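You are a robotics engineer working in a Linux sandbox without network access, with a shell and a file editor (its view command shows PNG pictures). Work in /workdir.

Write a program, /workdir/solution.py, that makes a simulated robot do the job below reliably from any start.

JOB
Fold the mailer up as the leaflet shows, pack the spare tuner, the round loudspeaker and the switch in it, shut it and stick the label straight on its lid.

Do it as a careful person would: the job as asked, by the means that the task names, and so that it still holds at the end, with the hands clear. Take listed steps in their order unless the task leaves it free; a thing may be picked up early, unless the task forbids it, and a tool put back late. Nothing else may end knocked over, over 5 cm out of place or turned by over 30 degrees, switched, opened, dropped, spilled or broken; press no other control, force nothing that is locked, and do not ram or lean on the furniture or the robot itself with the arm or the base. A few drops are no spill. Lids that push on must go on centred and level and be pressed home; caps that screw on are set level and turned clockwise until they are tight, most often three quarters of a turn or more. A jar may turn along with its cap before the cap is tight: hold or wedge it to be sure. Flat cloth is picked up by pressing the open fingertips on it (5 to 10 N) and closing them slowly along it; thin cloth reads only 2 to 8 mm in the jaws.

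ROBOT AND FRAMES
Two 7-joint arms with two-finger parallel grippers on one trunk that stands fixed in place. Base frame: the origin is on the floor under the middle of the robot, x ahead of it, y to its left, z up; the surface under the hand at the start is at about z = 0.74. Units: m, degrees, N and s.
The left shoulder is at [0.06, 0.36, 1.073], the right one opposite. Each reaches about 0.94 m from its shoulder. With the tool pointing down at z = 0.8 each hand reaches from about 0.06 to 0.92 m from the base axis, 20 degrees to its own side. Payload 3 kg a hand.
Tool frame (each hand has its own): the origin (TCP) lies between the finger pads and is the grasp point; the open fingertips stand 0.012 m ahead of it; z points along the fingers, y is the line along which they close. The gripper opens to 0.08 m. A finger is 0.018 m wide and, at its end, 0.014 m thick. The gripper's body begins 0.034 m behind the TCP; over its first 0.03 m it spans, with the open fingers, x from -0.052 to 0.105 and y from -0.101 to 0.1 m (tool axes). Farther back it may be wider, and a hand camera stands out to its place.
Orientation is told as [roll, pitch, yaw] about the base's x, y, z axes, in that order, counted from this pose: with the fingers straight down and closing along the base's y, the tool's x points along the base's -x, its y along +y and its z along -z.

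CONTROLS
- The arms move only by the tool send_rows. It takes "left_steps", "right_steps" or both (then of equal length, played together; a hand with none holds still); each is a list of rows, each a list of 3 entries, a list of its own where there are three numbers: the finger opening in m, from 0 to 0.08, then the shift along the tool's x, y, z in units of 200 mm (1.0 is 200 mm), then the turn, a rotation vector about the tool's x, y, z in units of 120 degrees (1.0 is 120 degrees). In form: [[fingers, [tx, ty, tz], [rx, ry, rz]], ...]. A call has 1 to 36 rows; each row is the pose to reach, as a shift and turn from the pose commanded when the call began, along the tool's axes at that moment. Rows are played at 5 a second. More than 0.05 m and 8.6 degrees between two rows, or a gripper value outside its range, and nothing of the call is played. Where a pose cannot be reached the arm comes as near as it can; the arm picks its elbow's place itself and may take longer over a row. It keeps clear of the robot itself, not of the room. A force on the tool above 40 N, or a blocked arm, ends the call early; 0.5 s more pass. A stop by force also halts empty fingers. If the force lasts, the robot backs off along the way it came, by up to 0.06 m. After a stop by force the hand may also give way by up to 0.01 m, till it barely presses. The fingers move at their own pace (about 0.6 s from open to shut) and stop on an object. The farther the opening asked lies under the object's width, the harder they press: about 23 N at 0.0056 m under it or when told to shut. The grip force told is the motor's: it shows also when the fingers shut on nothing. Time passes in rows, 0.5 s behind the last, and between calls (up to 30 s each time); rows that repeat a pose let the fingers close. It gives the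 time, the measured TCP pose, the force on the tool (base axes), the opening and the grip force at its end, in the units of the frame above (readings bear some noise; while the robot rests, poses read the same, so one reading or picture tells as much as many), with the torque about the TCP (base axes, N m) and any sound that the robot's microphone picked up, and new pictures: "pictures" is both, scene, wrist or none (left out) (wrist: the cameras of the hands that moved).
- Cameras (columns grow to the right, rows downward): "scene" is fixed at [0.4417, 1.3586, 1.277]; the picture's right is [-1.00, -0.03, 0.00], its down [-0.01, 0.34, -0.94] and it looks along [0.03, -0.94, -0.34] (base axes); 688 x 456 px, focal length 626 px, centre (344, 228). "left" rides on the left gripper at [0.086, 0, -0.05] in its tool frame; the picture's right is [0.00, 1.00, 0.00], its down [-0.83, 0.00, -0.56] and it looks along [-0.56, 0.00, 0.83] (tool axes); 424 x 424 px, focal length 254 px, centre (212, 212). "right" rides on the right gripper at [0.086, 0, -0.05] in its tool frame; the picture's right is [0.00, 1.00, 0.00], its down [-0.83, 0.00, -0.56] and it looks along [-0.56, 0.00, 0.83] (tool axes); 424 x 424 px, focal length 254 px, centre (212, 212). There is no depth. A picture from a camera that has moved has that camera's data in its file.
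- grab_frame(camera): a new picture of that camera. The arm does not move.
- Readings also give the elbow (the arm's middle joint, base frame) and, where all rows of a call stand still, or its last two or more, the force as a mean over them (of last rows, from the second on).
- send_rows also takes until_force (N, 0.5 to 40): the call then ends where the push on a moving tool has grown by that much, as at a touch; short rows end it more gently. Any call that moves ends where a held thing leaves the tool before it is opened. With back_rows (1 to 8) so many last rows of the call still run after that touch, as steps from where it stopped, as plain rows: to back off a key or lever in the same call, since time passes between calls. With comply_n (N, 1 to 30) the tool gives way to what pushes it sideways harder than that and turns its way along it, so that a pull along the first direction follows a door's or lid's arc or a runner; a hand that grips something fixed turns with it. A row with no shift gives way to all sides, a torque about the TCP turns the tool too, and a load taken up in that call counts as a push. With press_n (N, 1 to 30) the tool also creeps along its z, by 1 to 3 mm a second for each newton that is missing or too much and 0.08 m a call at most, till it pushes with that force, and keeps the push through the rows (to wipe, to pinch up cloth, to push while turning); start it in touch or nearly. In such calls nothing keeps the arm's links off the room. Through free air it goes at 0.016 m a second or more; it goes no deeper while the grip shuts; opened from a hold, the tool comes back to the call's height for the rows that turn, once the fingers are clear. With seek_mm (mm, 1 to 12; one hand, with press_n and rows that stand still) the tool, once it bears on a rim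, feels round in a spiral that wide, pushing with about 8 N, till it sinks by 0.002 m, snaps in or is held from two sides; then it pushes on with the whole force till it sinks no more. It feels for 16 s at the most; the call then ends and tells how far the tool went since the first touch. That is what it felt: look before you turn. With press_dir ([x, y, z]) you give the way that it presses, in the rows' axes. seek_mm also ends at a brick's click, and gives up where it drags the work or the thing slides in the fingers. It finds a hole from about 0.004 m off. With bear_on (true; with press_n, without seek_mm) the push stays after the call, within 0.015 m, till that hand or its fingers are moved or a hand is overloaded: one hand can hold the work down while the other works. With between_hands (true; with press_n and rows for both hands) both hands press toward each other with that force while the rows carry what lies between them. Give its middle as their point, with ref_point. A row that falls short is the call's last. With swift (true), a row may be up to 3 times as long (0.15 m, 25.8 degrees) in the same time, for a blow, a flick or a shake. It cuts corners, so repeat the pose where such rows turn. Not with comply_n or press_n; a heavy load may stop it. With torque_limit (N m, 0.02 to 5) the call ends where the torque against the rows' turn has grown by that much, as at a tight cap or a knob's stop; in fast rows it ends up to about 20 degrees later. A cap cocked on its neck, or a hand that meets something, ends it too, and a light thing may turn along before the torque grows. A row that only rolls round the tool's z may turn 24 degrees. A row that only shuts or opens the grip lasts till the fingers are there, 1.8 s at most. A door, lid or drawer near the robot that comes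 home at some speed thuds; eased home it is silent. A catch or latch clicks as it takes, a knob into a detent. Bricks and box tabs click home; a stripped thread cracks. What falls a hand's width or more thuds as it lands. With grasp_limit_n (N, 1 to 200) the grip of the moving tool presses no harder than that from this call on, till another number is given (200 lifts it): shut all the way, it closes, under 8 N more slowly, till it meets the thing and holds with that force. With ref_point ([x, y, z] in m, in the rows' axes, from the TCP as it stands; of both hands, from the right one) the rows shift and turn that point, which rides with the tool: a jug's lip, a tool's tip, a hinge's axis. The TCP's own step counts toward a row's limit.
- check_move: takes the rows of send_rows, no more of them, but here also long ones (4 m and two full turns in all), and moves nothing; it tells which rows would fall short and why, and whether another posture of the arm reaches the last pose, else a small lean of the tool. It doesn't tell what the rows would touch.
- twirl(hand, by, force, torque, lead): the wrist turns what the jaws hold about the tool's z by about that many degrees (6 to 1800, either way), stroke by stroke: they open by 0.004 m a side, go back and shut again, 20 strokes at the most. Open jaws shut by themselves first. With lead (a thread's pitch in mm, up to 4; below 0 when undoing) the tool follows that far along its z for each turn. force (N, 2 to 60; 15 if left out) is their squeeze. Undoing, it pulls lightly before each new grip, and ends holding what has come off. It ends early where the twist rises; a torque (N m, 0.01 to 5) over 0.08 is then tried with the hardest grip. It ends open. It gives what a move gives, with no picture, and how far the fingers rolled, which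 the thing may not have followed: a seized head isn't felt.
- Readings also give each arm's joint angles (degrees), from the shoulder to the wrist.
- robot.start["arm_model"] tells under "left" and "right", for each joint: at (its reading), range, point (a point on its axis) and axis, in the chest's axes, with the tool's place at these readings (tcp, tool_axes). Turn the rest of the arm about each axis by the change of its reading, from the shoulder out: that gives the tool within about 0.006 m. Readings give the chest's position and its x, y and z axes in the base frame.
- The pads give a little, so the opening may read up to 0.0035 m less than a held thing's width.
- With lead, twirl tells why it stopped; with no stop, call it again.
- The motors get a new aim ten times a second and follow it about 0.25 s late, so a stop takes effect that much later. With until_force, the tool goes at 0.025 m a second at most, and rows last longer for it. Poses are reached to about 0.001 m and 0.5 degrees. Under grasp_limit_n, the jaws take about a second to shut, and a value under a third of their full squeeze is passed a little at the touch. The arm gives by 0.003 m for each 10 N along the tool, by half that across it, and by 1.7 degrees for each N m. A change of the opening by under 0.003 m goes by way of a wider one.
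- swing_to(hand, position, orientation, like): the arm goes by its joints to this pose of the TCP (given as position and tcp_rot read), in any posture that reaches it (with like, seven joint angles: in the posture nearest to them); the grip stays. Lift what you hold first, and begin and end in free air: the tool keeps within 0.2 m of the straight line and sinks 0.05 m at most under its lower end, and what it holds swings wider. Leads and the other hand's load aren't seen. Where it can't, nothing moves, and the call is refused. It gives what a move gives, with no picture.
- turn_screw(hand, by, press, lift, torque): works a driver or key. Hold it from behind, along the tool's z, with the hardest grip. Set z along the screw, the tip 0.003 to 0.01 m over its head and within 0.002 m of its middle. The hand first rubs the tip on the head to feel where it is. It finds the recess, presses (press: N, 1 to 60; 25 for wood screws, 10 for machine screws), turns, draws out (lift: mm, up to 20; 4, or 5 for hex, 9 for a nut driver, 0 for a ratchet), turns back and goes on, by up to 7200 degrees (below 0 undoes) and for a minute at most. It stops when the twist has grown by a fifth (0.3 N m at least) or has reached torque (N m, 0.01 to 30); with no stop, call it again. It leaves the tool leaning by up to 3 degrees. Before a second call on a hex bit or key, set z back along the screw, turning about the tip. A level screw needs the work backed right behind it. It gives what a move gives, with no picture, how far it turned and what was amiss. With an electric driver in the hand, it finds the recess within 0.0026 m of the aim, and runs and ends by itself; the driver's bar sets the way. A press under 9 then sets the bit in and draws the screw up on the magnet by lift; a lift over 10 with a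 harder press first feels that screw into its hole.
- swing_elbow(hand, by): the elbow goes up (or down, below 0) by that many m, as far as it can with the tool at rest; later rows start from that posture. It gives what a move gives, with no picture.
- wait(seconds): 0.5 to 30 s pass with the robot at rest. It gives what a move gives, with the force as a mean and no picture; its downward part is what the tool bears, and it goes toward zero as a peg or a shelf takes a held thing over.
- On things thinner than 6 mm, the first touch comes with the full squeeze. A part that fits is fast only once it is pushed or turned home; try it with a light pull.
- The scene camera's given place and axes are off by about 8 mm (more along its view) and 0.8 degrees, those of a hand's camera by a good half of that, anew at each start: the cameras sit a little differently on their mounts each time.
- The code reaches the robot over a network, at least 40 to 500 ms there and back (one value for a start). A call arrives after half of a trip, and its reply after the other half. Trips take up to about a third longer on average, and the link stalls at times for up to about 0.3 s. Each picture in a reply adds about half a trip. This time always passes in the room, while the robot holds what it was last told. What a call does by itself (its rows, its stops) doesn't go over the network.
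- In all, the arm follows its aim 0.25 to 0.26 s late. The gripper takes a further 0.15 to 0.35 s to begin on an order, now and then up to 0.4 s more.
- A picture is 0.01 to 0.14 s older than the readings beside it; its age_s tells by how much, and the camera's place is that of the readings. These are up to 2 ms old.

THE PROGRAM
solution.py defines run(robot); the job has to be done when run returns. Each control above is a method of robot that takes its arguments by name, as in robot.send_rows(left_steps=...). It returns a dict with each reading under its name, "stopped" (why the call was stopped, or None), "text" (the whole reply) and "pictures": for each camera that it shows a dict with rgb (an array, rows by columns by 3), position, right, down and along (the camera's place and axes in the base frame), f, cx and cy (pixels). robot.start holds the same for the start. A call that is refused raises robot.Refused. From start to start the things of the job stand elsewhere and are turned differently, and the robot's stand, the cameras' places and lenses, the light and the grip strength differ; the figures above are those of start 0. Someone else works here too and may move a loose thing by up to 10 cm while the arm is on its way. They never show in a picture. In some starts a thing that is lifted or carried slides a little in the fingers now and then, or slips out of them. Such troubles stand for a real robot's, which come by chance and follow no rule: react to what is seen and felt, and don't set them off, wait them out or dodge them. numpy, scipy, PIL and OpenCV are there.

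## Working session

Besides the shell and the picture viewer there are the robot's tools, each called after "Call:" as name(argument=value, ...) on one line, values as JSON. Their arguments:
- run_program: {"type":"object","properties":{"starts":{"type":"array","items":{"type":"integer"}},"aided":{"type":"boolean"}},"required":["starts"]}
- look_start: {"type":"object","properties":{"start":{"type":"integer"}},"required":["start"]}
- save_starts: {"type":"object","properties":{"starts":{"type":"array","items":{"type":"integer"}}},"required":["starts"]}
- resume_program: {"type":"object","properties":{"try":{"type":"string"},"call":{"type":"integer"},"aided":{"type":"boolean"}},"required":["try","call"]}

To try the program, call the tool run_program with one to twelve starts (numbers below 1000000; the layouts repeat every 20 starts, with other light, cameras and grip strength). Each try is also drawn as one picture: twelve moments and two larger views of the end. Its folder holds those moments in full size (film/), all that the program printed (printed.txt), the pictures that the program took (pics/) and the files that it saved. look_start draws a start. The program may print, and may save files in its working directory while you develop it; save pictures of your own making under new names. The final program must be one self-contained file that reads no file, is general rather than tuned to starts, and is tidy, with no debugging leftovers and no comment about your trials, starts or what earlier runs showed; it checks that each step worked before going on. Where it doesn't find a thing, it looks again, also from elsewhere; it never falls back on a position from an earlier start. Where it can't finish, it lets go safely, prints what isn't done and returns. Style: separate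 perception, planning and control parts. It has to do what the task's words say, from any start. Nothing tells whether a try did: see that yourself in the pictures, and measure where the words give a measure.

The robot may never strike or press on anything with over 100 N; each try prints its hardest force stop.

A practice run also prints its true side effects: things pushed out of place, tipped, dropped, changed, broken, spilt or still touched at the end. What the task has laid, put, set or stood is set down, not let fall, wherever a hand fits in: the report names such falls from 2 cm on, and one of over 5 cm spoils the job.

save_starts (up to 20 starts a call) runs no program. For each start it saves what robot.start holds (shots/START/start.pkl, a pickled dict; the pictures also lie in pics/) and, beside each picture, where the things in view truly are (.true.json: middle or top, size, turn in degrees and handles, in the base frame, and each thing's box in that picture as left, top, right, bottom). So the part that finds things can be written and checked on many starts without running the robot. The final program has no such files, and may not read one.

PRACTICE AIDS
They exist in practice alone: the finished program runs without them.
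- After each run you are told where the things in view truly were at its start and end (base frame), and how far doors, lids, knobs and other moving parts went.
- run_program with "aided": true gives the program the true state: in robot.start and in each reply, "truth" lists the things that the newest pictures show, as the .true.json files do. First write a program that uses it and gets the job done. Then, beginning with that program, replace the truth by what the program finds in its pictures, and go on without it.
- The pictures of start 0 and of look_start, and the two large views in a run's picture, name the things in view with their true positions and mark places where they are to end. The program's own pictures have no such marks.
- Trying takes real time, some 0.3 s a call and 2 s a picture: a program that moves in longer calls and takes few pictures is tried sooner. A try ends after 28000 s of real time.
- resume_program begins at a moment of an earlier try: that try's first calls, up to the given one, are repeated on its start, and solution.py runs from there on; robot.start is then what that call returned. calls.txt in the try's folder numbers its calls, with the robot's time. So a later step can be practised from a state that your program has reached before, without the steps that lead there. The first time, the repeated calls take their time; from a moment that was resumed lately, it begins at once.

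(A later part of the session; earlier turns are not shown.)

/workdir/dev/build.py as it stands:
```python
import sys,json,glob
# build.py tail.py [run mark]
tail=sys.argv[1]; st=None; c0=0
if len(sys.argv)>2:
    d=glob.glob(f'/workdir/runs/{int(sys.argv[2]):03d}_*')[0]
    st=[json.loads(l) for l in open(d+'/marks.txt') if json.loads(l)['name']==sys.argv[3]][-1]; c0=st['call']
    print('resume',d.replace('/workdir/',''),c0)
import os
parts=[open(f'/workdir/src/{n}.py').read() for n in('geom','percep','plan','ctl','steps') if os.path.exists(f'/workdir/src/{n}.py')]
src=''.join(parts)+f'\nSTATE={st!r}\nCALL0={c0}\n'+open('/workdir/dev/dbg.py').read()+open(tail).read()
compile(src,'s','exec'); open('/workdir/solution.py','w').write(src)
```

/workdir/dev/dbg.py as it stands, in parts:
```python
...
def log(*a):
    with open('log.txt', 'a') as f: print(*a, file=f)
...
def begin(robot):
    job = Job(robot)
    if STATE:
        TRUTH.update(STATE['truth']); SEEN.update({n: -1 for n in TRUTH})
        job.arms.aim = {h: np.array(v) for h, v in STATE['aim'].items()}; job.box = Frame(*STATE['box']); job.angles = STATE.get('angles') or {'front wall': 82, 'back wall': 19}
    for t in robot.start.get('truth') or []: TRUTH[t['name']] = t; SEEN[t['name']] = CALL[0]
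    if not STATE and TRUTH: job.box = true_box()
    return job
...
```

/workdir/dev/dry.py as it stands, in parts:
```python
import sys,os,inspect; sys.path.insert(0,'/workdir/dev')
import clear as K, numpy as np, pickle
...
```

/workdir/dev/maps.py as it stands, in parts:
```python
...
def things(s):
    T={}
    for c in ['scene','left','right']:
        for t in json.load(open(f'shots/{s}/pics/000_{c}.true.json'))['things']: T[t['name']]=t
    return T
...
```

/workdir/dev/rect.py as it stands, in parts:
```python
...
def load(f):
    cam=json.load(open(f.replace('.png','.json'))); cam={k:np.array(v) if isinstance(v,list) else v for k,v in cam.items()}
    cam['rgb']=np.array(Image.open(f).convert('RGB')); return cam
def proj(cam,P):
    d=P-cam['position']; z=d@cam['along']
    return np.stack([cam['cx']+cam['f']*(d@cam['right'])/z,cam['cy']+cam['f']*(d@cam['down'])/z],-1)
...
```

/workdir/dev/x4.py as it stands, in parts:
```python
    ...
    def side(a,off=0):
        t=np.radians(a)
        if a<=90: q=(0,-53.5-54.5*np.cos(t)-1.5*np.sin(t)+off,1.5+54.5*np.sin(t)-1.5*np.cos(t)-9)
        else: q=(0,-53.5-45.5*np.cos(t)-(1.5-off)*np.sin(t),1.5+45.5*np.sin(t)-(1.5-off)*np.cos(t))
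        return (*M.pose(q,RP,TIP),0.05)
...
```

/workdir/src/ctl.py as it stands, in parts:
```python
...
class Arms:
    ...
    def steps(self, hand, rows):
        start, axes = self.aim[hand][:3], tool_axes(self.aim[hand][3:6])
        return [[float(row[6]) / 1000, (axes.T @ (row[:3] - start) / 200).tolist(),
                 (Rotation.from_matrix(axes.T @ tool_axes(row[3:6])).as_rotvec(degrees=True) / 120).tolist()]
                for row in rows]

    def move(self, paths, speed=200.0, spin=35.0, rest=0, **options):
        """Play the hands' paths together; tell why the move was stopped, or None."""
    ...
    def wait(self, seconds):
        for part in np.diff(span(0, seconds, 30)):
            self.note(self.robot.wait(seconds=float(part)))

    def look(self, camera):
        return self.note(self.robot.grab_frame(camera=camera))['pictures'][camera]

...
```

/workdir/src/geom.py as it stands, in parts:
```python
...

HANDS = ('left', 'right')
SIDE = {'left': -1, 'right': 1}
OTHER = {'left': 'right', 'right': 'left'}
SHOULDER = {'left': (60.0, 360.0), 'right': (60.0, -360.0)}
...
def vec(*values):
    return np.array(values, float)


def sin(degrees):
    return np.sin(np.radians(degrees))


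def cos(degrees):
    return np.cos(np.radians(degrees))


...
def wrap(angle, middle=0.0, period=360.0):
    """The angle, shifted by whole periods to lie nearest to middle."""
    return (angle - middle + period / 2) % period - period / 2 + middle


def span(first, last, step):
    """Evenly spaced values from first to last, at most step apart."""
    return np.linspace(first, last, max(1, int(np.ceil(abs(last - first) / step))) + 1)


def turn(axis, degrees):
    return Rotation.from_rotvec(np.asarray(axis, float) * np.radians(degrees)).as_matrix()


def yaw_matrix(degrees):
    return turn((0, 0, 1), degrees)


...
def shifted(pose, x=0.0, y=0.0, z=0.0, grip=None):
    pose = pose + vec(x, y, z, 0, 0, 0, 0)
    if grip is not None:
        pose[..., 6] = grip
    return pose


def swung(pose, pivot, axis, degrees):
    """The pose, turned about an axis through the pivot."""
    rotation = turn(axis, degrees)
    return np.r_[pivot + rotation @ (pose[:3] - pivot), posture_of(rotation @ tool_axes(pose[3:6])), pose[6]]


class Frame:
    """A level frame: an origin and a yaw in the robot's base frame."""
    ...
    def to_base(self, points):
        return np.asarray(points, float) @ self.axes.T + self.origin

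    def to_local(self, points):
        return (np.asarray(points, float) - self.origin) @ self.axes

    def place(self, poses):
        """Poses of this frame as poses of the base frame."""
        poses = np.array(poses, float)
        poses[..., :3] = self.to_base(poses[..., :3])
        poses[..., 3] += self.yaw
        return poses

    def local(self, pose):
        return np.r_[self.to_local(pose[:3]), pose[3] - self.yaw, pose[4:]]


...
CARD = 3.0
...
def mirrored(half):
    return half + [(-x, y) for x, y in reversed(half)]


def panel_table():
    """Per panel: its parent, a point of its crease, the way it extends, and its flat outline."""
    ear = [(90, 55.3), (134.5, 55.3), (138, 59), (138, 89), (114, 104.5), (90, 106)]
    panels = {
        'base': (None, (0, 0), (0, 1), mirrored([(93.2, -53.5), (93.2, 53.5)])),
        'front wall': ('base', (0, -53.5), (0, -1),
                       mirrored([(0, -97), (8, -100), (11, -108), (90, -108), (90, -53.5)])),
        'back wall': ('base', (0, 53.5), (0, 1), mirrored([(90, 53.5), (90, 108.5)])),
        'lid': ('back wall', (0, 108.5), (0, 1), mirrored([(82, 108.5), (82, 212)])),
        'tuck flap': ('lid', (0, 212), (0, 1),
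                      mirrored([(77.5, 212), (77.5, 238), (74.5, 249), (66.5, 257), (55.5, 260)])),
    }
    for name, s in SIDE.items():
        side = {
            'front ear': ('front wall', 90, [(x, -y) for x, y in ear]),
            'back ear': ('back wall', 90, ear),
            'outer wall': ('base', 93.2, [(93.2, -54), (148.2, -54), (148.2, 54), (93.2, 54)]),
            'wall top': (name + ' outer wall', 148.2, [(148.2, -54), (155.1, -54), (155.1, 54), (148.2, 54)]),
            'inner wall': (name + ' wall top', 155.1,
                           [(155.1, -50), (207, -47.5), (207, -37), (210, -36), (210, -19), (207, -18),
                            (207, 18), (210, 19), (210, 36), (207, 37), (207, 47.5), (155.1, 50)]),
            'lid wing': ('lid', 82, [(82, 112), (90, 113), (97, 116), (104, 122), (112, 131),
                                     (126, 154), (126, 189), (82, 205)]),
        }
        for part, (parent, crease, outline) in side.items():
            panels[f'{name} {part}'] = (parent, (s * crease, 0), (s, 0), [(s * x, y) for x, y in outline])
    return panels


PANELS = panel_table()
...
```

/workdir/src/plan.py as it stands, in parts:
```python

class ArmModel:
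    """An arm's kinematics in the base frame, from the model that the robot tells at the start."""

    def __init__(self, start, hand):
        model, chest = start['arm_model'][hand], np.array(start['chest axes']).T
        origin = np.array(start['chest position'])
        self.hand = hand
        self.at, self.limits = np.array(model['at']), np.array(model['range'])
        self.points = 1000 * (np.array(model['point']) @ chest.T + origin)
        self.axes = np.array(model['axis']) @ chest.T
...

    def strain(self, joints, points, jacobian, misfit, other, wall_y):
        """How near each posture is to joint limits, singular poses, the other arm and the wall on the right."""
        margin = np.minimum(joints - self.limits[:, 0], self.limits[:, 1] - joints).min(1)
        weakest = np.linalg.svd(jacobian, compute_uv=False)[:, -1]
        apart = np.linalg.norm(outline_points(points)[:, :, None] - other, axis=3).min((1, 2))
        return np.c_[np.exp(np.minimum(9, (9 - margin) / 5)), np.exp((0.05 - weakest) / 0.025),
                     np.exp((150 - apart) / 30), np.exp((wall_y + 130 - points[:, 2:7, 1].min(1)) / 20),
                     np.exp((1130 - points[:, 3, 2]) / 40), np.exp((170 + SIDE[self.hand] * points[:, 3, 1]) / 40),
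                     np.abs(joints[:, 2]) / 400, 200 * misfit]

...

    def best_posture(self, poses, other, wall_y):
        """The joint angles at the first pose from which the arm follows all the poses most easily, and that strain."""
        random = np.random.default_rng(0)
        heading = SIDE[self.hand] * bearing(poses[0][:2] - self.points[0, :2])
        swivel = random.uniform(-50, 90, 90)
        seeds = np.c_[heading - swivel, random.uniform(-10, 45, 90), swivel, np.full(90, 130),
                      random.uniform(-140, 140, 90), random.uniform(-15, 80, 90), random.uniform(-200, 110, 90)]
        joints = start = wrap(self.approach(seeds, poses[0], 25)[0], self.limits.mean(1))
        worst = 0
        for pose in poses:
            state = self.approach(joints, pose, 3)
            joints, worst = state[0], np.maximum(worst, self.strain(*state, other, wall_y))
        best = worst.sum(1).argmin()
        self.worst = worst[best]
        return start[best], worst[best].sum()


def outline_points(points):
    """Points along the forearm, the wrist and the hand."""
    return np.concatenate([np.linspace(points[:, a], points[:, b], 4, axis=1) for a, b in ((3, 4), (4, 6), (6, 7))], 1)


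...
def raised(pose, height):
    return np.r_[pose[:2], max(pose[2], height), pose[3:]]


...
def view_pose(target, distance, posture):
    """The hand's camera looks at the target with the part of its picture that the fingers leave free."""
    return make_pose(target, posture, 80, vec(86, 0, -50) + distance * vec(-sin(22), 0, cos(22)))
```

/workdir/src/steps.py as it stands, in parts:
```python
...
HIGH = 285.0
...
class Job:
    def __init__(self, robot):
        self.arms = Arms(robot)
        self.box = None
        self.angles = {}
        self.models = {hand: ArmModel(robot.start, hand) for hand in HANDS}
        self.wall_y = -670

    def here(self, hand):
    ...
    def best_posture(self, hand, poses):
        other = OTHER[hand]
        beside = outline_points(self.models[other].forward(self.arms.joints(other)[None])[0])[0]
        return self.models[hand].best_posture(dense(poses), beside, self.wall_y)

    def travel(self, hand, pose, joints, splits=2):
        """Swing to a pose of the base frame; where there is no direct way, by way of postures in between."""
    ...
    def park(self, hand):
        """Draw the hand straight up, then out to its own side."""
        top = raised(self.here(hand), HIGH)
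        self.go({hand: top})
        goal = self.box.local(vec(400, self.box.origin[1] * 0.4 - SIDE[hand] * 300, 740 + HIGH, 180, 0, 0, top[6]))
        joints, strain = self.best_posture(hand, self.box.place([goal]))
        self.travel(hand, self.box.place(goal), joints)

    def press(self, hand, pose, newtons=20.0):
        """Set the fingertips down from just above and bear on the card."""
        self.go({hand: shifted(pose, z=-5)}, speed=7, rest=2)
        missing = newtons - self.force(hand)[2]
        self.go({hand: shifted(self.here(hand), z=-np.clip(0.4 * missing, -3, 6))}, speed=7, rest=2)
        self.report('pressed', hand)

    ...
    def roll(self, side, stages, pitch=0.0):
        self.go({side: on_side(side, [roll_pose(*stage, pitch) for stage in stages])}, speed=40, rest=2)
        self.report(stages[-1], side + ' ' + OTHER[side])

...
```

View /workdir/view/m.png

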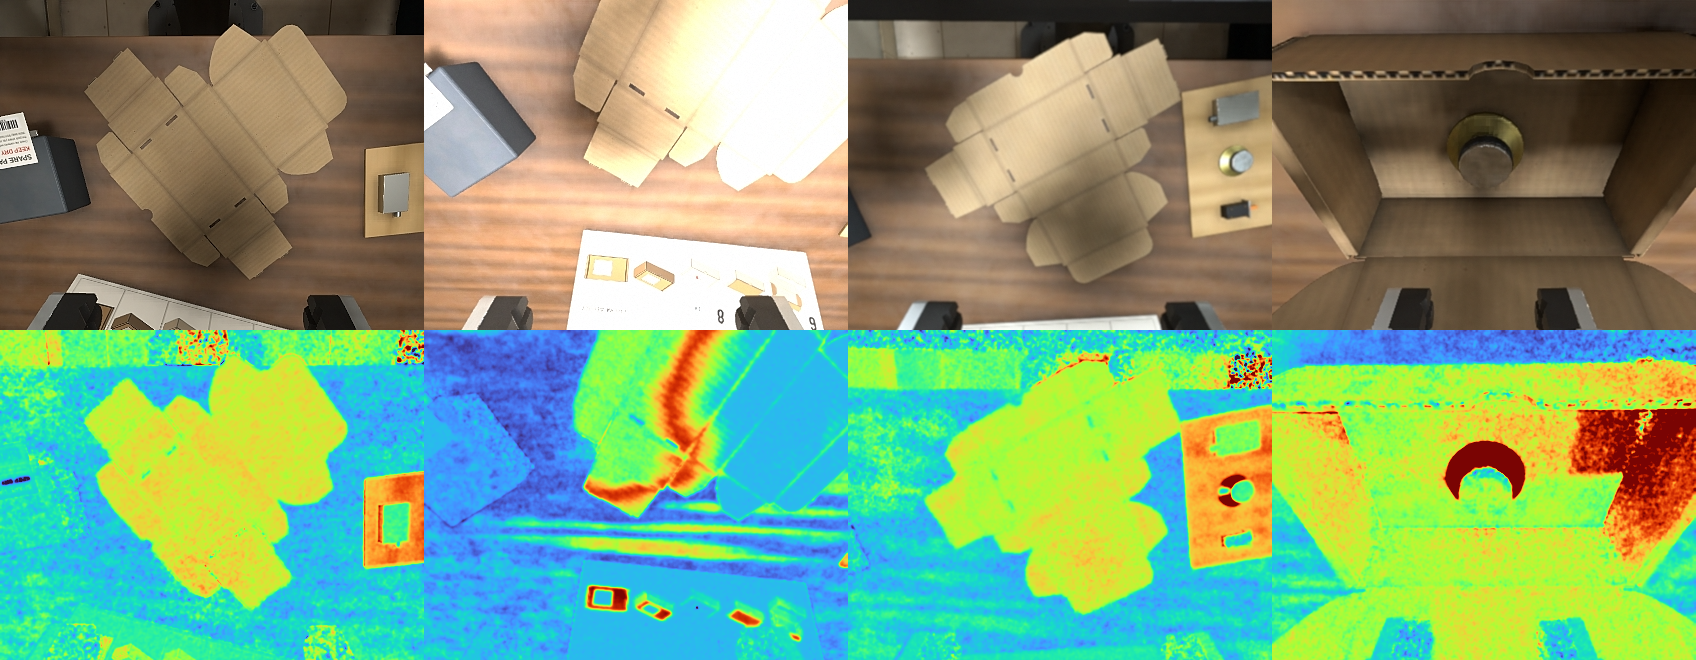

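```bash
cd /workdir; python - <<'E'
import re
s=open('src/geom.py').read()
s=s.replace("""def turn(axis, degrees):
    return Rotation.from_rotvec(np.asarray(axis, float) * np.radians(degrees)).as_matrix()
""","""def turn(axis, degrees):
    return cv2.Rodrigues(np.asarray(axis, float) * np.radians(degrees))[0]
""")
s=s.replace("HANDS = ('left', 'right')","TABLE = 740.0\nHANDS = ('left', 'right')")
s=s.replace("""    def local(self, pose):
""","""    def moved(self, x=0.0, y=0.0, z=0.0, yaw=0.0):
        \"\"\"This frame, shifted along its own axes and turned.\"\"\"
        return Frame(self.to_base((x, y, z)), self.yaw + yaw)

    def local(self, pose):
""")
s+='''

class Shape:
    """Slabs of one thickness, hinged to each other, and the blend of log colours in which they stand out."""

    def __init__(self, panels, thickness, blend, spacing):
        self.panels, self.thickness, self.blend = panels, thickness, np.float32(blend)
        self.corners, self.rims = {}, {}
        for name, (_, _, _, outline) in panels.items():
            corners, rim = np.array(outline, float), []
            for first, last in zip(corners, np.roll(corners, -1, 0)):
                length = np.linalg.norm(last - first)
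                count = max(1, round(length / spacing))
                for point in first + np.outer(np.arange(0.5, count) / count, last - first):
                    rim.append([(*point, 0), (*point, thickness), (*point + (last - first) / length, thickness)])
            self.rims[name] = np.array(rim)
            self.corners[name] = np.array([[(*point, z) for point in corners] for z in (0, thickness)])
        self.owner = np.repeat(list(panels), [len(rim) for rim in self.rims.values()])

    def bent(self, points, angles):
        """Each panel's points, where these crease angles put them."""
        motions, moved = {None: (np.eye(3), np.zeros(3))}, {}
        for name, (parent, crease, outward, _) in self.panels.items():
            rotation, shift = motions[parent]
            own = turn((outward[1], -outward[0], 0), angles.get(name, 0.0))
            pivot = vec(*crease, self.thickness / 2)
            motions[name] = rotation, shift = rotation @ own, shift + rotation @ (pivot - own @ pivot)
            moved[name] = points[name] @ rotation.T + shift
        return moved


def slab(outline, thickness, blend, spacing):
    return Shape({'slab': (None, (0, 0), (0, 1), outline)}, thickness, blend, spacing)


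def oblong(width, first, last):
    return mirrored([(width / 2, first), (width / 2, last)])


class Thing:
    """A shape at a place, with the angles of its creases."""

    def __init__(self, shape, frame, angles=()):
        self.shape, self.frame, self.angles = shape, frame, dict(angles)

    def rims(self):
        """Along every panel's rim: a point of its lower face, one of its upper face, and the next one there."""
        return self.frame.to_base(np.concatenate(list(self.shape.bent(self.shape.rims, self.angles).values())))

    def faces(self):
        return [self.frame.to_base(faces) for faces in self.shape.bent(self.shape.corners, self.angles).values()]


BRIGHT_TAN, TAN, WHITE, GREY, RED = (-3, 7, -3), (-5, 10.3, -5), (0, 0, 1), (-1.5, 0, 1.5), (5, -5, 0)
BLANK = Shape(PANELS, CARD, BRIGHT_TAN, 6)
MAILER = Shape(PANELS, CARD, TAN, 6)
BOARD = slab(oblong(150, -120, 120), 6, BRIGHT_TAN, 8)
LABEL = slab(oblong(80, -33, 33), 0.3, WHITE, 3)
FEEDER = slab(oblong(120, -8.4, 109.6), 75, GREY, 6)
LEAFLET, LEAFLET_SLOPE = slab(oblong(420, 0, 328), 2, WHITE, 10), 54.0
TABLE_TOP = slab([(0, 0), (700, 0), (700, 1000), (0, 1000)], 0.1, RED, 10)
'''
open('src/geom.py','w').write(s)
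E
cat > src/percep.py <<'E'


class View:
    """A hand camera's picture. `mount` is how the camera sits off its told place, and how its blur shifts edges."""

    def __init__(self, picture, mount):
        self.mount = mount
        self.position = 1000 * np.array(picture['position'])
        self.axes = np.array([picture['right'], picture['down'], picture['along']])
        self.lens = np.array([[picture['f'], 0, picture['cx'] - 0.5], [0, picture['f'], picture['cy'] - 0.5], [0, 0, 1]])
        self.rgb = np.float32(picture['rgb'])
        rows, columns = np.indices(self.rgb.shape[:2])
        self.blind = (rows > 280) & (np.abs(columns - picture['cx']) > 90)
        self.blind[[0, -1]] = self.blind[:, [0, -1]] = True

    def camera(self, mount=None):
        """The projection matrix and the camera's true place."""
        mount = self.mount if mount is None else mount
        return self.lens @ turn(mount[3:6], 1) @ self.axes, self.position + mount[:3] @ self.axes

    def project(self, points, mount=None):
        matrix, position = self.camera(mount)
        scaled = (points - position) @ matrix.T
        return scaled[..., :2] / np.maximum(scaled[..., 2:], 20)

    def ground(self, pixels, height):
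        """The points at this height that these pixels show."""
        matrix, position = self.camera()
        rays = np.insert(np.asarray(pixels, float), 2, 1, -1) @ np.linalg.inv(matrix).T
        return position + rays * ((height - position[2]) / rays[..., 2])[..., None]

    def channel(self, blend, blur):
        """A blend of the log colours; not a number where the fingers are."""
        return np.where(self.blind, np.nan, np.log(cv2.GaussianBlur(self.rgb, (0, 0), blur) + 6) @ np.float32(blend))


def sample(image, pixels):
    pixels = np.float32(pixels)
    return cv2.remap(image, pixels[..., 0], pixels[..., 1], cv2.INTER_LINEAR, borderMode=cv2.BORDER_REPLICATE)


def silhouette(view, thing):
    """The rim points on the thing's outline in this view: their indices, their pixels and the outward normals."""
    pixels = view.project(thing.rims())
    corner = np.clip(pixels.min((0, 1)), -400, 400) - 8
    mask = np.zeros(np.int32(np.clip(pixels.max((0, 1)) - corner + 9, 9, 1200))[::-1], np.uint8)
    for faces in thing.faces():
        lower, upper = np.int32(8 * (view.project(faces) - corner))
        for polygon in (lower, upper, *np.stack([lower, upper, np.roll(upper, 1, 0), np.roll(lower, 1, 0)], 1)):
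            cv2.fillPoly(mask, [polygon], 255, shift=3)
    along = pixels[:, 2] - pixels[:, 1]
    normals = along[:, ::-1] * (1, -1) / (np.linalg.norm(along, axis=1, keepdims=True) + 1e-9)
    index, normals = np.tile(np.arange(len(pixels)), 2), np.r_[normals, -normals]
    face = np.int32(((pixels[index, 1] - pixels[index, 0]) * normals).sum(1) > 0)
    probes = pixels[index, face, None] - corner + normals[:, None] * vec(-2, 2.5, 5)[:, None]
    inside, *outside = sample(mask, probes).T > 127
    keep = inside & ~np.any(outside, 0)
    return (index[keep], face[keep]), pixels[index, face][keep], normals[keep]


def search(views, thing, xs, ys, yaws, reach):
    """The place on this grid at which the thing's outline shows the most contrast, probed `reach` mm to either side."""
    origins = np.stack(np.meshgrid(xs, ys, thing.frame.origin[2]), -1).reshape(-1, 3)
    scores = np.zeros((len(yaws), len(origins)))
    for view in views:
        index, pixels, normals = silhouette(view, thing)
        points = thing.rims()[index]
        outward = view.ground(pixels + normals, points[:, 2]) - points
        outward *= reach / np.linalg.norm(outward, axis=1, keepdims=True)
        probes = thing.frame.to_local([points - outward, points + outward])[:, ::len(points) // 100 + 1]
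        image, (matrix, position) = view.channel(thing.shape.blend, 0.7 + reach / 10), view.camera()
        shifts = np.float32(matrix @ (origins - position).T)
        for k, yaw in enumerate(yaws):
            u, v, w = np.float32(matrix @ yaw_matrix(yaw) @ probes.reshape(-1, 3).T)[..., None] + shifts[:, None]
            w = np.maximum(w, 20)
            inside, outside = np.split(cv2.remap(image, u / w, v / w, cv2.INTER_NEAREST, borderMode=cv2.BORDER_REPLICATE), 2)
            scores[k] += np.nan_to_num(np.clip(inside - outside, -0.4, 0.4)).mean(0)
    k, best = np.unravel_index(scores.argmax(), scores.shape)
    return Thing(thing.shape, Frame(origins[best], yaws[k]), thing.angles)


def narrow(views, thing, shift, swing, step):
    """Search round the thing's place, so far and by so many degrees to either side."""
    (x, y, _), yaw = thing.frame.origin, thing.frame.yaw
    radius = np.linalg.norm((thing.rims() - thing.frame.origin)[..., :2], axis=2).mean()
    return search(views, thing, span(x - shift, x + shift, step), span(y - shift, y + shift, step),
                  span(yaw - swing, yaw + swing, np.degrees(step / radius)), step)


def edges(view, thing, radius):
    """For the outline's points in sight: their indices, the normals, how far out the edge is, and its contrast."""
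    index, pixels, normals = silhouette(view, thing)
    offsets = np.arange(-radius - 3, radius + 3.1, 0.5)
    lines = pixels[:, None] + offsets[:, None] * normals[:, None]
    beside = [lines + side * normals[:, None, ::-1] * (1, -1) for side in (-1.2, 0, 1.2)]
    image = view.channel(thing.shape.blend, 0.7)
    profile = np.mean([sample(image, line) for line in beside], 0)
    colours = np.mean([sample(view.rgb, line) for line in beside], 0)
    contrast = np.nan_to_num(profile[:, 2:-10] - profile[:, 10:-2])
    rough = (contrast * np.exp(-0.5 * (offsets[6:-6] / (radius + 1)) ** 2)).argmax(1)
    rows, window = np.arange(len(rough))[:, None], rough[:, None] + np.arange(1, 11)
    steep = np.linalg.norm(colours[rows, window + 1] - colours[rows, window], axis=2)
    weight = np.maximum(steep - 0.4 * steep.max(1, keepdims=True), 1e-6) ** 2
    found = (weight * (offsets[window] + 0.25)).sum(1) / weight.sum(1)
    seen = np.isfinite(profile).all(1)
    return ((index[0][seen], index[1][seen]), pixels[seen], normals[seen], found[seen],
            contrast[rows[:, 0], rough][seen])


MOUNT_SPREAD = vec(5, 5, 5, 0.6, 0.6, 0.6, 0.5)


def fit(views, thing, slack=(), calibrate=False, radii=(6, 4, 3, 2, 2)):
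    """Move the thing, and bend the creases named in `slack`, till its outline meets the edges in all the views."""
    slack, shape, guess = dict(slack), thing.shape, thing
    mounts = list({id(view.mount): view.mount for view in views}.values()) if calibrate else []
    spread = np.r_[30, 30, 10, list(slack.values()), np.tile(MOUNT_SPREAD, len(mounts))]
    values = np.concatenate([np.zeros(3 + len(slack)), *mounts])

    def unpack(values):
        angles = {name: guess.angles.get(name, 0.0) + change for name, change in zip(slack, values[3:])}
        trial = dict(zip(map(id, mounts), values[3 + len(slack):].reshape(-1, len(MOUNT_SPREAD))))
        return Thing(shape, guess.frame.moved(values[0], values[1], 0, values[2]), {**guess.angles, **angles}), trial

    def misfits(values, found):
        thing, trial = unpack(values)
        rims, parts = thing.rims(), []
        for view, (index, pixels, normals, offsets, contrast) in zip(views, found):
            mount = trial.get(id(view.mount), view.mount)
            error = ((view.project(rims[index], mount) - pixels) * normals).sum(1) + mount[6] - offsets
            parts.append(error[contrast > 0.15])
        return np.concatenate([*parts, values / spread])

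    for radius in radii:
        found = [edges(view, thing, radius) for view in views]
        values = optimize.least_squares(misfits, values, args=(found,), loss='cauchy', f_scale=radius / 4,
                                        x_scale=spread, diff_step=None, max_nfev=5).x
        thing, trial = unpack(values)
        for mount in mounts:
            mount[:] = trial[id(mount)]
    return thing


def agreement(views, thing, panels=None):
    """Of the outline's points in sight (on these panels), the share that has an edge close by."""
    close = []
    for view in views:
        index, _, _, offsets, contrast = edges(view, thing, 2)
        chosen = np.isin(thing.shape.owner[index[0]], panels or list(thing.shape.panels))
        close.extend(((np.abs(offsets - view.mount[6]) < 1.5) & (contrast > 0.15))[chosen])
    return sum(close) / (len(close) + 5)
E
cat > dev/pl.py <<'E'
import sys,glob,json,time; sys.path[:0]=['/workdir/dev']
exec(''.join(open(f'/workdir/src/{n}.py').read() for n in('geom','percep','plan')))
from rect import load
np.set_printoptions(precision=2,suppress=True,linewidth=200)
def views_of(d,mounts,skip0=True):
    out=[]
    for f in sorted(glob.glob(d+'/pics/*.png')):
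        h=f[:-4].rsplit('_',1)[1]
        if h in HANDS and not(skip0 and '/000_' in f): v=View(load(f),mounts[h]); v.name=f; v.hand=h; out.append(v)
    return out
def draw(v,things,k=2):
    im=cv2.resize(np.uint8(v.rgb[...,::-1]),None,fx=k,fy=k,interpolation=cv2.INTER_CUBIC)
    for t in things:
        try: _,px,n,off,c=edges(v,t,2)
        except Exception as e: continue
        for p,o,cc in zip(px,off,c): cv2.circle(im,tuple(np.int32(8*((p+.5)*k-.5)).tolist()),9,(0,255,0) if abs(o-v.mount[6])<1.5 and cc>.15 else (0,0,255),-1,cv2.LINE_AA,3)
    cv2.putText(im,v.name.split('/')[-3][-7:]+v.name[-13:-4],(2,12),0,.45,(0,255,255),1)
    return im
def sheet(ims,cols,out='/workdir/view/m.png'):
    ims=ims+[ims[0]*0]*(-len(ims)%cols); cv2.imwrite(out,np.vstack([np.hstack(ims[i:i+cols]) for i in range(0,len(ims),cols)]))
E
cat > dev/x0.py <<'E'
exec(open('/workdir/dev/pl.py').read())
for d in sorted(glob.glob('runs/059_*')):
    M={h:np.zeros(7) for h in HANDS}; V=views_of(d,M); meta=json.load(open(d+'/meta.json')); t0=time.time()
    t=Thing(BLANK,Frame((450,0,TABLE),-90))
    t=search(V[:2]+V[4:5],t,span(250,700,10),span(-350,350,10),np.arange(0,360,5),10); t1=time.time()
    C=V[4:]
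    t=narrow(C,t,12,5,4); t=fit(C,t,calibrate=True,radii=(9,6,4,3,2,2)); 
    print(d,t.frame.origin[:2]-meta['box'][0][:2],round(wrap(t.frame.yaw-meta['box'][1]),2),M,np.array([agreement([v],t) for v in C]),'%.1f %.1f'%(t1-t0,time.time()-t1))
    for v in C:
        s=fit([v],t,radii=(2,2)); e=edges(v,s,2); r=e[3]-v.mount[6]; print('   ',t.frame.to_local(s.frame.origin)[:2],round(s.frame.yaw-t.frame.yaw,2),'mad %.2f'%np.median(abs(r)),end='')
    print()
    if d.endswith('t0'): sheet([draw(v,[t])[:640] for v in C[:2]],2)
E
python dev/x0.py
```

```text
<string>:175: RuntimeWarning: invalid value encountered in divide
<string>:267: RuntimeWarning: invalid value encountered in cast
Traceback (most recent call last):
  File "/workdir/dev/x0.py", line 5, in <module>
    t=search(V[:2]+V[4:5],t,span(250,700,10),span(-350,350,10),np.arange(0,360,5),10); t1=time.time()
  File "<string>", line 287, in search
  File "<string>", line 267, in silhouette
ValueError: negative dimensions are not allowed
```

```bash
cd /workdir; sed -i 's/return half + \[(-x, y) for x, y in reversed(half)\]/return half + [(-x, y) for x, y in reversed(half) if x]/' src/geom.py; python dev/x0.py
```

```text
runs/059_start0 [0.34 0.31] -0.08 {'left': array([ 2.32, -2.08,  4.2 , -0.23,  0.12, -0.42,  0.12]), 'right': array([ 4.26,  1.46,  2.05, -0.53,  0.56,  0.16,  0.22])} [0.95 0.95 0.95 0.95 0.95 0.95] 0.9 0.9
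    [ 0.19 -0.06] 0.0 mad 0.17    [0.35 0.15] -0.0 mad 0.20    [-0.21  0.04] 0.0 mad 0.16    [-0.01 -0.06] -0.01 mad 0.17    [-0.29 -0.03] -0.01 mad 0.15    [-0.08 -0.  ] 0.01 mad 0.17
runs/059_start11 [-0.26 -0.23] 0.61 {'left': array([-4.57, -2.19, -4.62, -0.17, -0.03,  0.39,  0.27]), 'right': array([0., 0., 0., 0., 0., 0., 0.])} [0.96 0.95 0.96] 0.7 0.4
    [ 0.3  -0.01] 0.01 mad 0.19    [-0.36  0.1 ] -0.01 mad 0.18    [-0.06 -0.11] 0.0 mad 0.19
runs/059_start2 [0.  0.1] 0.14 {'left': array([ 0.72, -0.29, -0.75, -0.1 ,  0.25, -0.7 ,  0.21]), 'right': array([-0.59, -0.08,  1.49, -0.43,  0.38,  0.62,  0.23])} [0.95 0.95 0.96 0.94 0.95 0.94] 1.0 1.1
    [-0.13  0.09] -0.02 mad 0.19    [-0.37 -0.05] -0.04 mad 0.19    [-0.01  0.01] 0.03 mad 0.20    [ 0.13 -0.01] -0.0 mad 0.19    [ 0.19 -0.03] 0.03 mad 0.22    [ 0.09 -0.04] -0.02 mad 0.20
runs/059_start8 [-0.47 -0.4 ] -0.1 {'left': array([-0.61, -2.57,  0.73,  0.06,  0.1 , -0.02,  0.35]), 'right': array([ 1.54,  0.38,  7.79, -0.24,  0.26, -0.39,  0.26])} [0.95 0.95 0.95 0.95 0.94 0.95] 0.8 1.1
    [0.09 0.17] 0.03 mad 0.23    [-0.52  0.  ] -0.02 mad 0.23    [-0.09 -0.02] -0.0 mad 0.19    [ 0.05 -0.02] 0.01 mad 0.19    [ 0.44 -0.01] 0.01 mad 0.16    [ 0.08 -0.13] 0.01 mad 0.17
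```

```bash
cd /workdir; cat >> src/percep.py <<'E'


def find_blank(views):
    blank = Thing(BLANK, Frame((450, 0, TABLE), -90))
    blank = search(views, blank, span(250, 700, 10), span(-350, 350, 10), np.arange(0, 360, 5), 10)
    return narrow(views, blank, 12, 5, 4)


def find_board(views):
    board = Thing(BOARD, Frame((500, 350, TABLE), 0))
    board = search(views, board, span(250, 850, 8), span(100, 650, 8), np.arange(0, 180, 5), 8)
    return fit(views, narrow(views, board, 9, 5, 3))


def find_label(views):
    """The label on its feeder; it juts out towards the robot."""
    label = Thing(LABEL, Frame((450, -350, TABLE + FEEDER.thickness), -90))
    label = search(views, label, span(230, 700, 5), span(-620, -50, 5), span(-160, -20, 7), 5)
    return fit(views, narrow(views, label, 6, 7, 2), radii=(4, 3, 2, 2))


def find_leaflet(views):
    leaflet = Thing(LEAFLET, Frame((680, 0, TABLE), -90), {'slab': LEAFLET_SLOPE})
    leaflet = search(views, leaflet, span(520, 900, 8), span(-320, 320, 10), span(-126, -54, 2), 10)
    return fit(views, narrow(views, leaflet, 12, 2, 4))


def find_table(views):
    """The table top, from its near corner on the right, where it meets the wall."""
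    table = Thing(TABLE_TOP, Frame((260, -600, TABLE), 0))
    table = search(views, table, span(150, 420, 8), span(-900, -360, 8), span(-20, 20, 1), 12)
    return narrow(views, table, 12, 1, 4)
E
cat > dev/x0.py <<'E'
exec(open('/workdir/dev/pl.py').read())
from maps import things
R={}; ims=[]
for d in sorted(glob.glob('runs/059_*')):
    M={h:np.zeros(7) for h in HANDS}; V=views_of(d,M); meta=json.load(open(d+'/meta.json')); t0=time.time(); T={**things(int(d.split('start')[1])%20),**meta['truth']}
    C=V[4:]; t=fit(C,find_blank(C[:2]),calibrate=True,radii=(9,6,4,3,2,2))
    for v in C:
        idx,px,n,off,c=edges(v,t,3); P=t.rims()[idx]; mm=np.linalg.norm(v.ground(px+n,P[:,2])-P,axis=1)
        for i,o,cc,m in zip(idx[0],off,c,mm):
            if cc>.2: R.setdefault(i,[]).append((o-v.mount[6])*m)
    S=V[:5]; out=[t]
    for name,f in(('order board',find_board),('label',find_label),('mailer leaflet',find_leaflet),('table',find_table)):
        t0=time.time(); x=f(S); out.append(x); tr=T.get(name)
        o=x.frame.to_base((0,96.4,0)) if 'leaf' in name else x.frame.origin
        print(d[-7:],name,(o[:2]-1000*np.array(tr['centre'][:2]),round(wrap(x.frame.yaw-tr['yaw'],0,180),1)) if tr else (x.frame.origin,x.frame.yaw),'agr %.2f'%agreement(S,x),'t%.1f'%(time.time()-t0))
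    out.append(Thing(FEEDER,out[2].frame.moved(z=-75)))
    ims+=[draw(v,out,1) for v in (V[0],V[1],V[4])]
sheet(ims,6)
P=np.concatenate(list(BLANK.rims.values()))
for n in PANELS:
    if 'left' in n: continue
    print(n,' '.join(f'({P[i,0,0]:.0f},{P[i,0,1]:.0f}){np.median(R[i]):+.1f}' for i in sorted(R) if BLANK.owner[i]==n and len(R[i])>8 and P[i,0,0]>=0))
E
python dev/x0.py
```

```text
_start0 order board (array([0.66, 1.98]), -0.5) agr 0.88 t1.8
_start0 label (array([1.02, 0.18]), 0.2) agr 0.96 t2.5
_start0 mailer leaflet (array([4.28, 2.34]), 0.2) agr 0.72 t0.8
_start0 table (array([ 384.24, -578.29,  740.  ]), 0.0) agr 0.41 t0.6
start11 order board (array([708.7, 495.1, 740. ]), 106.99990441310678) agr 0.78 t1.4
start11 label (array([0.93, 1.32]), -0.2) agr 0.95 t1.9
start11 mailer leaflet (array([791.61,  35.29, 740.  ]), -98.39746973549842) agr 0.75 t0.6
start11 table (array([ 424.  , -518.88,  740.  ]), -1.0) agr 0.22 t0.5
_start2 order board (array([-1.87,  0.66]), -0.4) agr 0.81 t1.4
_start2 label (array([-0.11,  0.54]), 0.1) agr 0.95 t2.2
_start2 mailer leaflet (array([ 1.68, -2.9 ]), -0.0) agr 0.66 t0.7
_start2 table (array([ 284.94, -677.59,  740.  ]), 0.2857142857142857) agr 0.32 t0.6
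_start8 order board (array([-2.32,  0.99]), -0.5) agr 0.72 t1.7
_start8 label (array([-0.64, -0.74]), -0.3) agr 0.96 t4.0
_start8 mailer leaflet (array([ 1.82, -3.43]), -0.0) agr 0.77 t0.7
_start8 table (array([ 328.65, -467.18,  740.  ]), -0.4285714285714286) agr 0.22 t0.7
base 
front wall (4,-98)-0.4 (10,-104)-0.5 (14,-108)-0.2 (20,-108)-0.1 (26,-108)-0.1 (32,-108)-0.1 (38,-108)-0.1 (44,-108)-0.2 (50,-108)-0.1 (57,-108)-0.1 (63,-108)-0.2 (69,-108)-0.1 (75,-108)-0.1 (81,-108)-0.2 (87,-108)-0.2
back wall 
lid (82,209)-0.1 (79,212)-0.4
tuck flap (78,215)-0.9 (78,222)-0.8 (78,228)-0.8 (78,235)-0.8 (77,241)-0.5 (75,246)-0.3 (72,251)-0.3 (68,255)-0.1 (64,258)-0.0 (58,259)-0.0 (52,260)-0.2 (46,260)-0.3 (40,260)-0.2 (34,260)-0.2 (28,260)-0.2 (22,260)-0.3 (15,260)-0.2 (9,260)-0.1 (3,260)-0.2
right front ear (138,-62)+0.4 (138,-68)+0.5 (138,-74)+0.5 (138,-80)+0.5 (138,-86)+0.5 (136,-91)+1.0 (131,-94)+0.7 (126,-97)+0.4 (121,-100)+0.1 (116,-103)-0.2 (111,-105)-0.4 (105,-105)-0.4 (99,-105)-0.4 (93,-106)-0.4
right back ear (138,62)+0.2 (138,68)+0.5 (138,74)+0.4 (138,80)+0.5 (138,86)+0.5 (136,91)+1.0 (131,94)+0.7 (126,97)+0.4 (121,100)+0.1 (116,103)-0.2 (111,105)-0.3 (105,105)-0.3 (99,105)-0.3
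right outer wall (139,-54)+0.4 (145,-54)+0.3 (145,54)+0.4 (139,54)+0.4
right wall top (152,-54)-4.1 (155,-51)-7.6 (155,51)-7.5 (152,54)-4.0
right inner wall (158,-50)+0.0 (164,-50)+0.0 (170,-49)-0.0 (175,-49)+0.1 (181,-49)+0.0 (187,-48)-0.0 (193,-48)-0.1 (198,-48)-0.2 (204,-48)-0.3 (207,-45)+0.0 (207,-40)+0.2 (208,-36)+0.8 (210,-33)-1.7 (210,-28)-1.8 (210,-22)-1.8 (208,-18)-0.0 (207,-15)+0.1 (207,-9)+0.1 (207,-3)+0.2 (207,3)+0.0 (207,9)-0.0 (207,15)+0.1 (208,18)-0.0 (210,22)-1.6 (210,28)-1.9 (210,33)-1.7 (208,36)+0.8 (207,40)+0.3 (207,45)-0.0 (204,48)-0.3 (198,48)-0.2 (193,48)-0.1 (187,48)-0.0 (181,49)+0.1 (175,49)+0.1 (170,49)+0.0 (164,50)+0.1 (158,50)+0.2
right lid wing (94,114)-0.5 (99,118)-0.4 (102,120)-0.2 (106,124)-0.0 (110,129)+0.1 (114,134)+0.3 (117,140)+0.7 (121,145)+0.7 (124,151)+0.6 (126,157)+1.1 (126,163)+1.1 (126,169)+1.1 (126,174)+1.2 (126,180)+1.1 (126,186)+1.1 (123,190)-0.0 (118,192)+0.0 (112,194)-0.0 (107,196)+0.0 (101,198)-0.0 (96,200)-0.1 (90,202)-0.1 (85,204)-0.3
```

View /workdir/view/m.png

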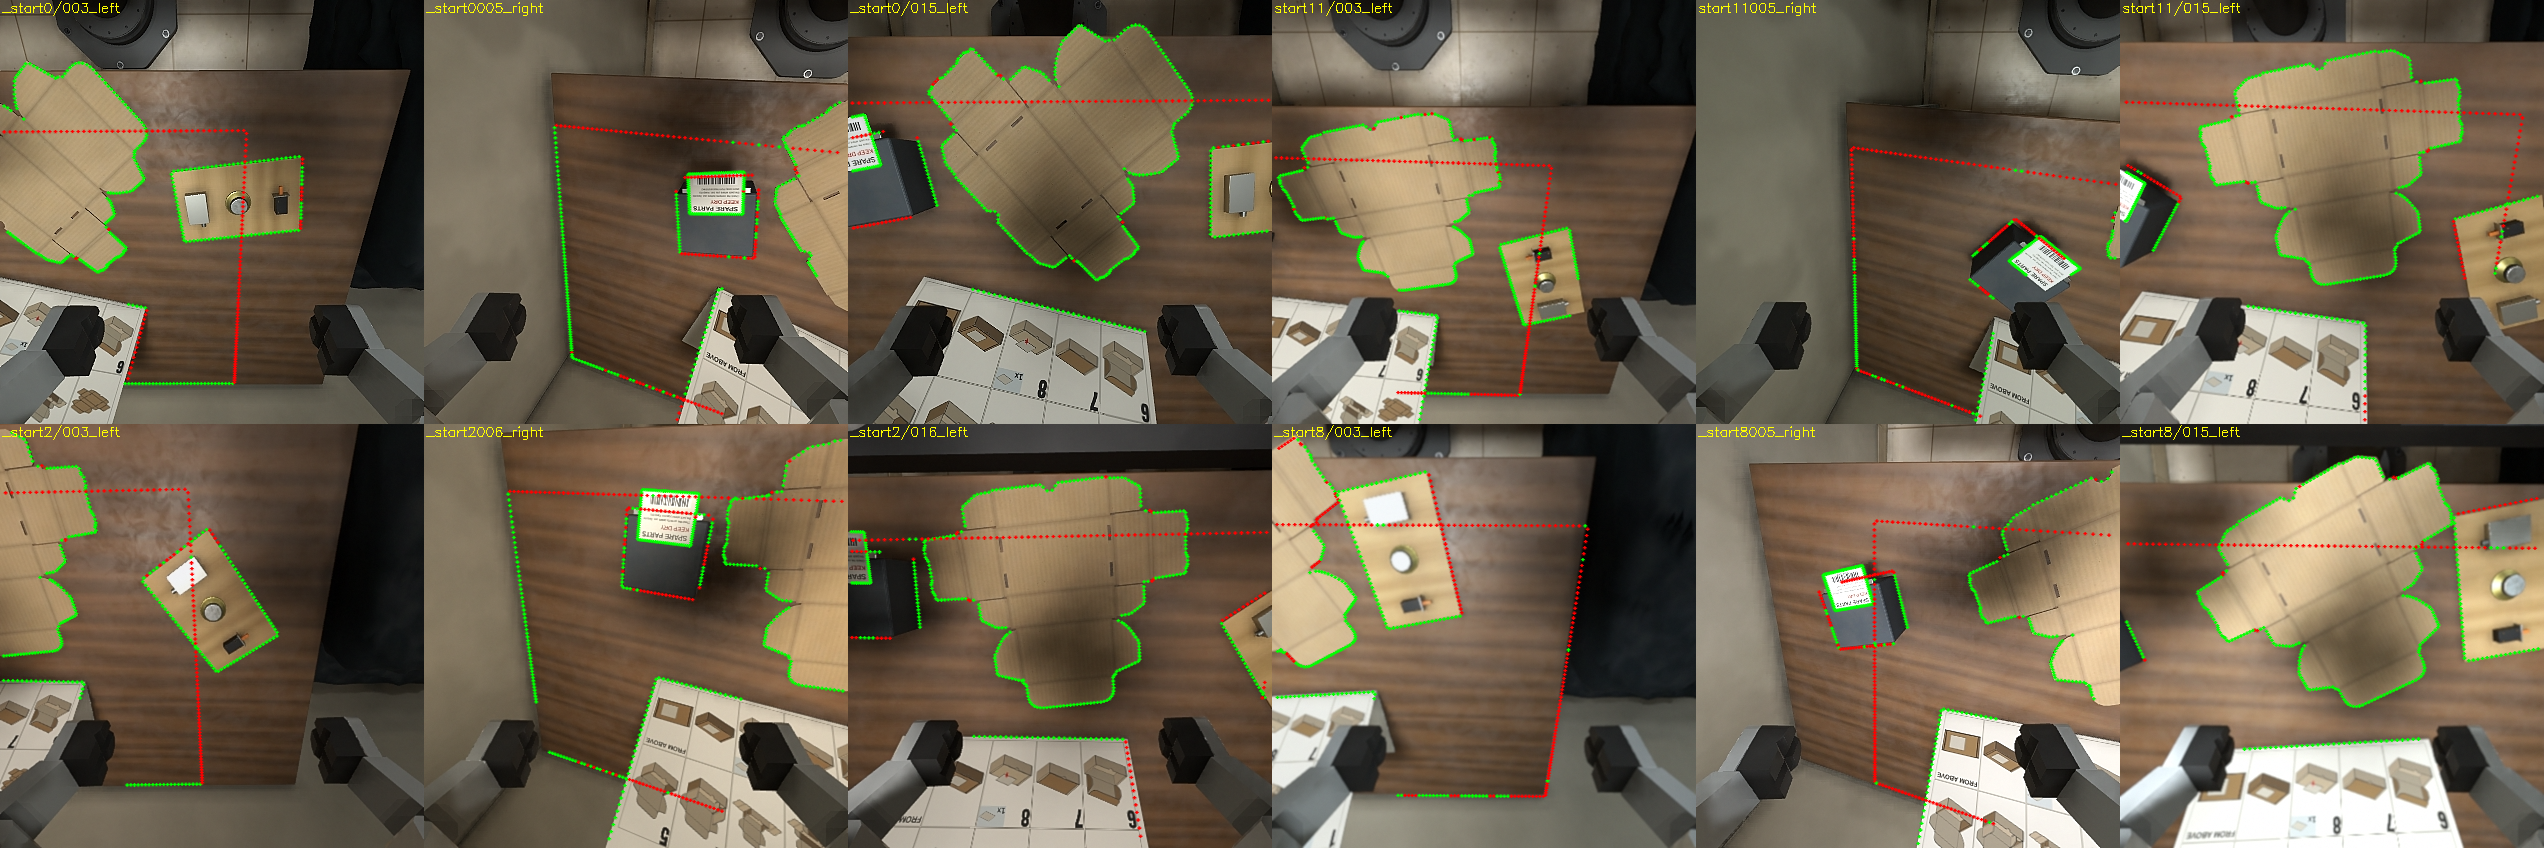

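```bash
cd /workdir; python - <<'E'
s=open('src/geom.py').read()
s=s.replace("ear = [(90, 55.3), (134.5, 55.3), (138, 59), (138, 89), (114, 104.5), (90, 106)]","ear = [(90, 55.3), (134.5, 55.3), (138.5, 59), (138.5, 90), (114, 104.1), (90, 105.6)]")
s=s.replace("[(77.5, 212), (77.5, 238), (74.5, 249), (66.5, 257), (55.5, 260)]","[(76.7, 212), (76.7, 238), (74.3, 249), (66.5, 257), (55.5, 259.8)]")
s=s.replace("[(148.2, -54), (155.1, -54), (155.1, 54), (148.2, 54)]","[(148.2, -50), (155.1, -50), (155.1, 50), (148.2, 50)]")
s=s.replace("[(93.2, -54), (148.2, -54), (148.2, 54), (93.2, 54)]","[(93.2, -54.3), (148.2, -54.3), (148.2, 54.3), (93.2, 54.3)]")
s=s.replace("""[(155.1, -50), (207, -47.5), (207, -37), (210, -36), (210, -19), (207, -18),
                            (207, 18), (210, 19), (210, 36), (207, 37), (207, 47.5), (155.1, 50)]""","[(155.1, -50), (207.4, -47.5), (207.4, 47.5), (155.1, 50)]")
s=s.replace("""(112, 131),
                                     (126, 154), (126, 189), (82, 205)]""","""(112, 131),
                                     (127.1, 154), (127.1, 188.6), (82, 205)]""")
s=s.replace("TABLE_TOP = slab([(0, 0), (700, 0), (700, 1000), (0, 1000)], 0.1, RED, 10)\n","")
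open('src/geom.py','w').write(s)
s=open('src/percep.py').read()
s=s[:s.index('def find_table')]+'''def table_edge(views, axis, places, along):
    """Of these places on an axis, the one where the table's red-brown begins."""
    points = np.stack(np.meshgrid(places, along, TABLE, indexing='ij'), -1)[:, :, 0][..., [axis, 1 - axis, 2]]
    step = 10 * np.eye(3)[axis]
    gains = []
    for view in views:
        image = view.channel(RED, 1.2)
        gains.append(sample(image, view.project(points + step)) - sample(image, view.project(points - step)))
    gains = np.nan_to_num(np.clip(np.concatenate(gains, 1), -0.3, 0.3)).sum(1)
    return places[gains.argmax()]
'''
open('src/percep.py','w').write(s)

s=open('src/plan.py').read()
s=s.replace('''class ArmModel:
''','''class Room:
    """What stands round the mailer: blocks on the table, the leaflet, the wall on the right, the table's near edge."""

    def __init__(self, wall_y):
        self.blocks, self.leaflet, self.wall_y, self.edge_x = {}, None, wall_y, 0.0

    def add(self, name, frame, half_x, half_y, height):
        self.blocks[name] = frame, vec(half_x, half_y, height)

    def clearance(self, points):
        """How far each point is from the nearest obstacle; below zero inside of one."""
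        distance = points[..., 1] - self.wall_y
        for frame, size in self.blocks.values():
            beyond = np.abs(frame.to_local(points)) - size
            distance = np.minimum(distance, np.linalg.norm(np.maximum(beyond, 0), axis=-1) + np.minimum(beyond.max(-1), 0))
        if self.leaflet is not None:
            x, y, z = np.moveaxis(self.leaflet.to_local(points), -1, 0)
            face = np.maximum(z * cos(LEAFLET_SLOPE) - y * sin(LEAFLET_SLOPE), z - 268)
            distance = np.minimum(distance, np.maximum(face, np.maximum(np.abs(x) - 215, y - 280)))
        return distance


class ArmModel:
''')
s=s.replace("def strain(self, joints, points, jacobian, misfit, other, wall_y):","def strain(self, joints, points, jacobian, misfit, other, room):")
s=s.replace("the other arm and the wall on the right.","the other arm and the room.")
s=s.replace("np.exp((wall_y + 130 - points[:, 2:7, 1].min(1)) / 20),","np.exp((room.wall_y + 130 - points[:, 2:7, 1].min(1)) / 20),\n                     np.exp((85 - room.clearance(outline_points(points)[:, :9]).min(1)) / 10),")
s=s.replace("def best_posture(self, poses, other, wall_y):","def best_posture(self, poses, other, room):").replace("self.strain(*state, other, wall_y)","self.strain(*state, other, room)")
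open('src/plan.py','w').write(s)

s=open('src/steps.py').read()
s=s.replace("        self.wall_y = -670\n","        self.room = Room(min(-460, 1000 * robot.start['right_elbow'][1] - 130))\n        self.mounts = {hand: np.zeros(len(MOUNT_SPREAD)) for hand in HANDS}\n")
s=s.replace("beside, self.wall_y)","beside, self.room)")
s=s.replace('''    def press(self, hand, pose, newtons=20.0):''','''    def sight(self, hand, target, distance, posture):
        """Take a picture of a point from about this posture; from farther back where the arm would strain."""
        back = np.r_[SHOULDER[hand] - target[:2], 0]
        axis, options = np.cross((0, 0, 1), back) / np.linalg.norm(back), []
        for lean, swing in ((0, 0), (12, 0), (0, 30), (0, -30), (24, 0), (12, 30), (12, -30), (-12, 0), (24, 30), (24, -30)):
            pose = swung(view_pose(target, distance, posture + vec(swing, 0, 0)), target, axis, lean)
            joints, strain = self.best_posture(hand, [pose])
            options.append((strain + 0.3 * len(options), pose, joints))
            if strain < 1.5:
                break
        strain, pose, joints = min(options, key=lambda option: option[0])
        log('   sight', hand, posture, len(options), round(strain, 1))
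        self.arms.move({hand: raised(self.arms.aim[hand], TABLE + HIGH)})
        self.travel(hand, pose, joints)
        if self.arms.aim[hand][6] < 80:
            self.arms.move({hand: shifted(self.arms.aim[hand], grip=80)}, rest=2)
        self.arms.wait(0.5)
        return View(self.arms.look(hand), self.mounts[hand])

    def press(self, hand, pose, newtons=20.0):''')
open('src/steps.py','w').write(s)
E
cat > dev/t2.py <<'E'
def run(robot):
    job = begin(robot); A = job.arms; M = job.box; job.box = Frame((0, 0, TABLE), 0)
    try:
        V = [job.sight('left', vec(500, 300, TABLE), 520, (180, -10, 0)), job.sight('right', vec(470, -400, TABLE), 500, (180, -10, 20))]
        job.room.wall_y = table_edge(V, 1, span(-900, -380, 4), span(380, 700, 10))
        c = find_blank(V).frame.to_base((0, 40, 0)); C = []
        for h in HANDS:
            job.park(OTHER[h])
            C += [job.sight(h, c, 420, (180, -18, 0)), job.sight(h, c, 400, (90 if h == 'left' else 270, -8, 0)), job.sight(h, c, 420, (0, -22, 0))]
        t = fit(C, find_blank(C[::3]), calibrate=True, radii=(9, 6, 4, 3, 2, 2))
        log('wall', job.room.wall_y, 'err', M.to_local(t.frame.origin)[:2], round(wrap(t.frame.yaw - M.yaw), 2), [round(agreement([v], t), 2) for v in C])
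    except Trouble as e:
        log('TROUBLE', e)
    json.dump(dict(truth=TRUTH, box=[M.origin.tolist(), M.yaw]), open('meta.json', 'w'))
E
python dev/build.py dev/t2.py; cat > dev/x0.py <<'E'
exec(open('/workdir/dev/pl.py').read())
for d in sorted(glob.glob('runs/059_*')):
    M={h:np.zeros(7) for h in HANDS}; V=views_of(d,M)
    print(d,table_edge(V[:2],1,span(-900,-380,4),span(380,700,10)),table_edge(V[:2],0,span(150,420,4),span(-400,500,10)))
E
python dev/x0.py
```

```text
runs/059_start0 -584.0 285.0
runs/059_start11 -536.0 332.6470588235294
runs/059_start2 -676.0 360.44117647058823
runs/059_start8 -740.0 241.3235294117647
```

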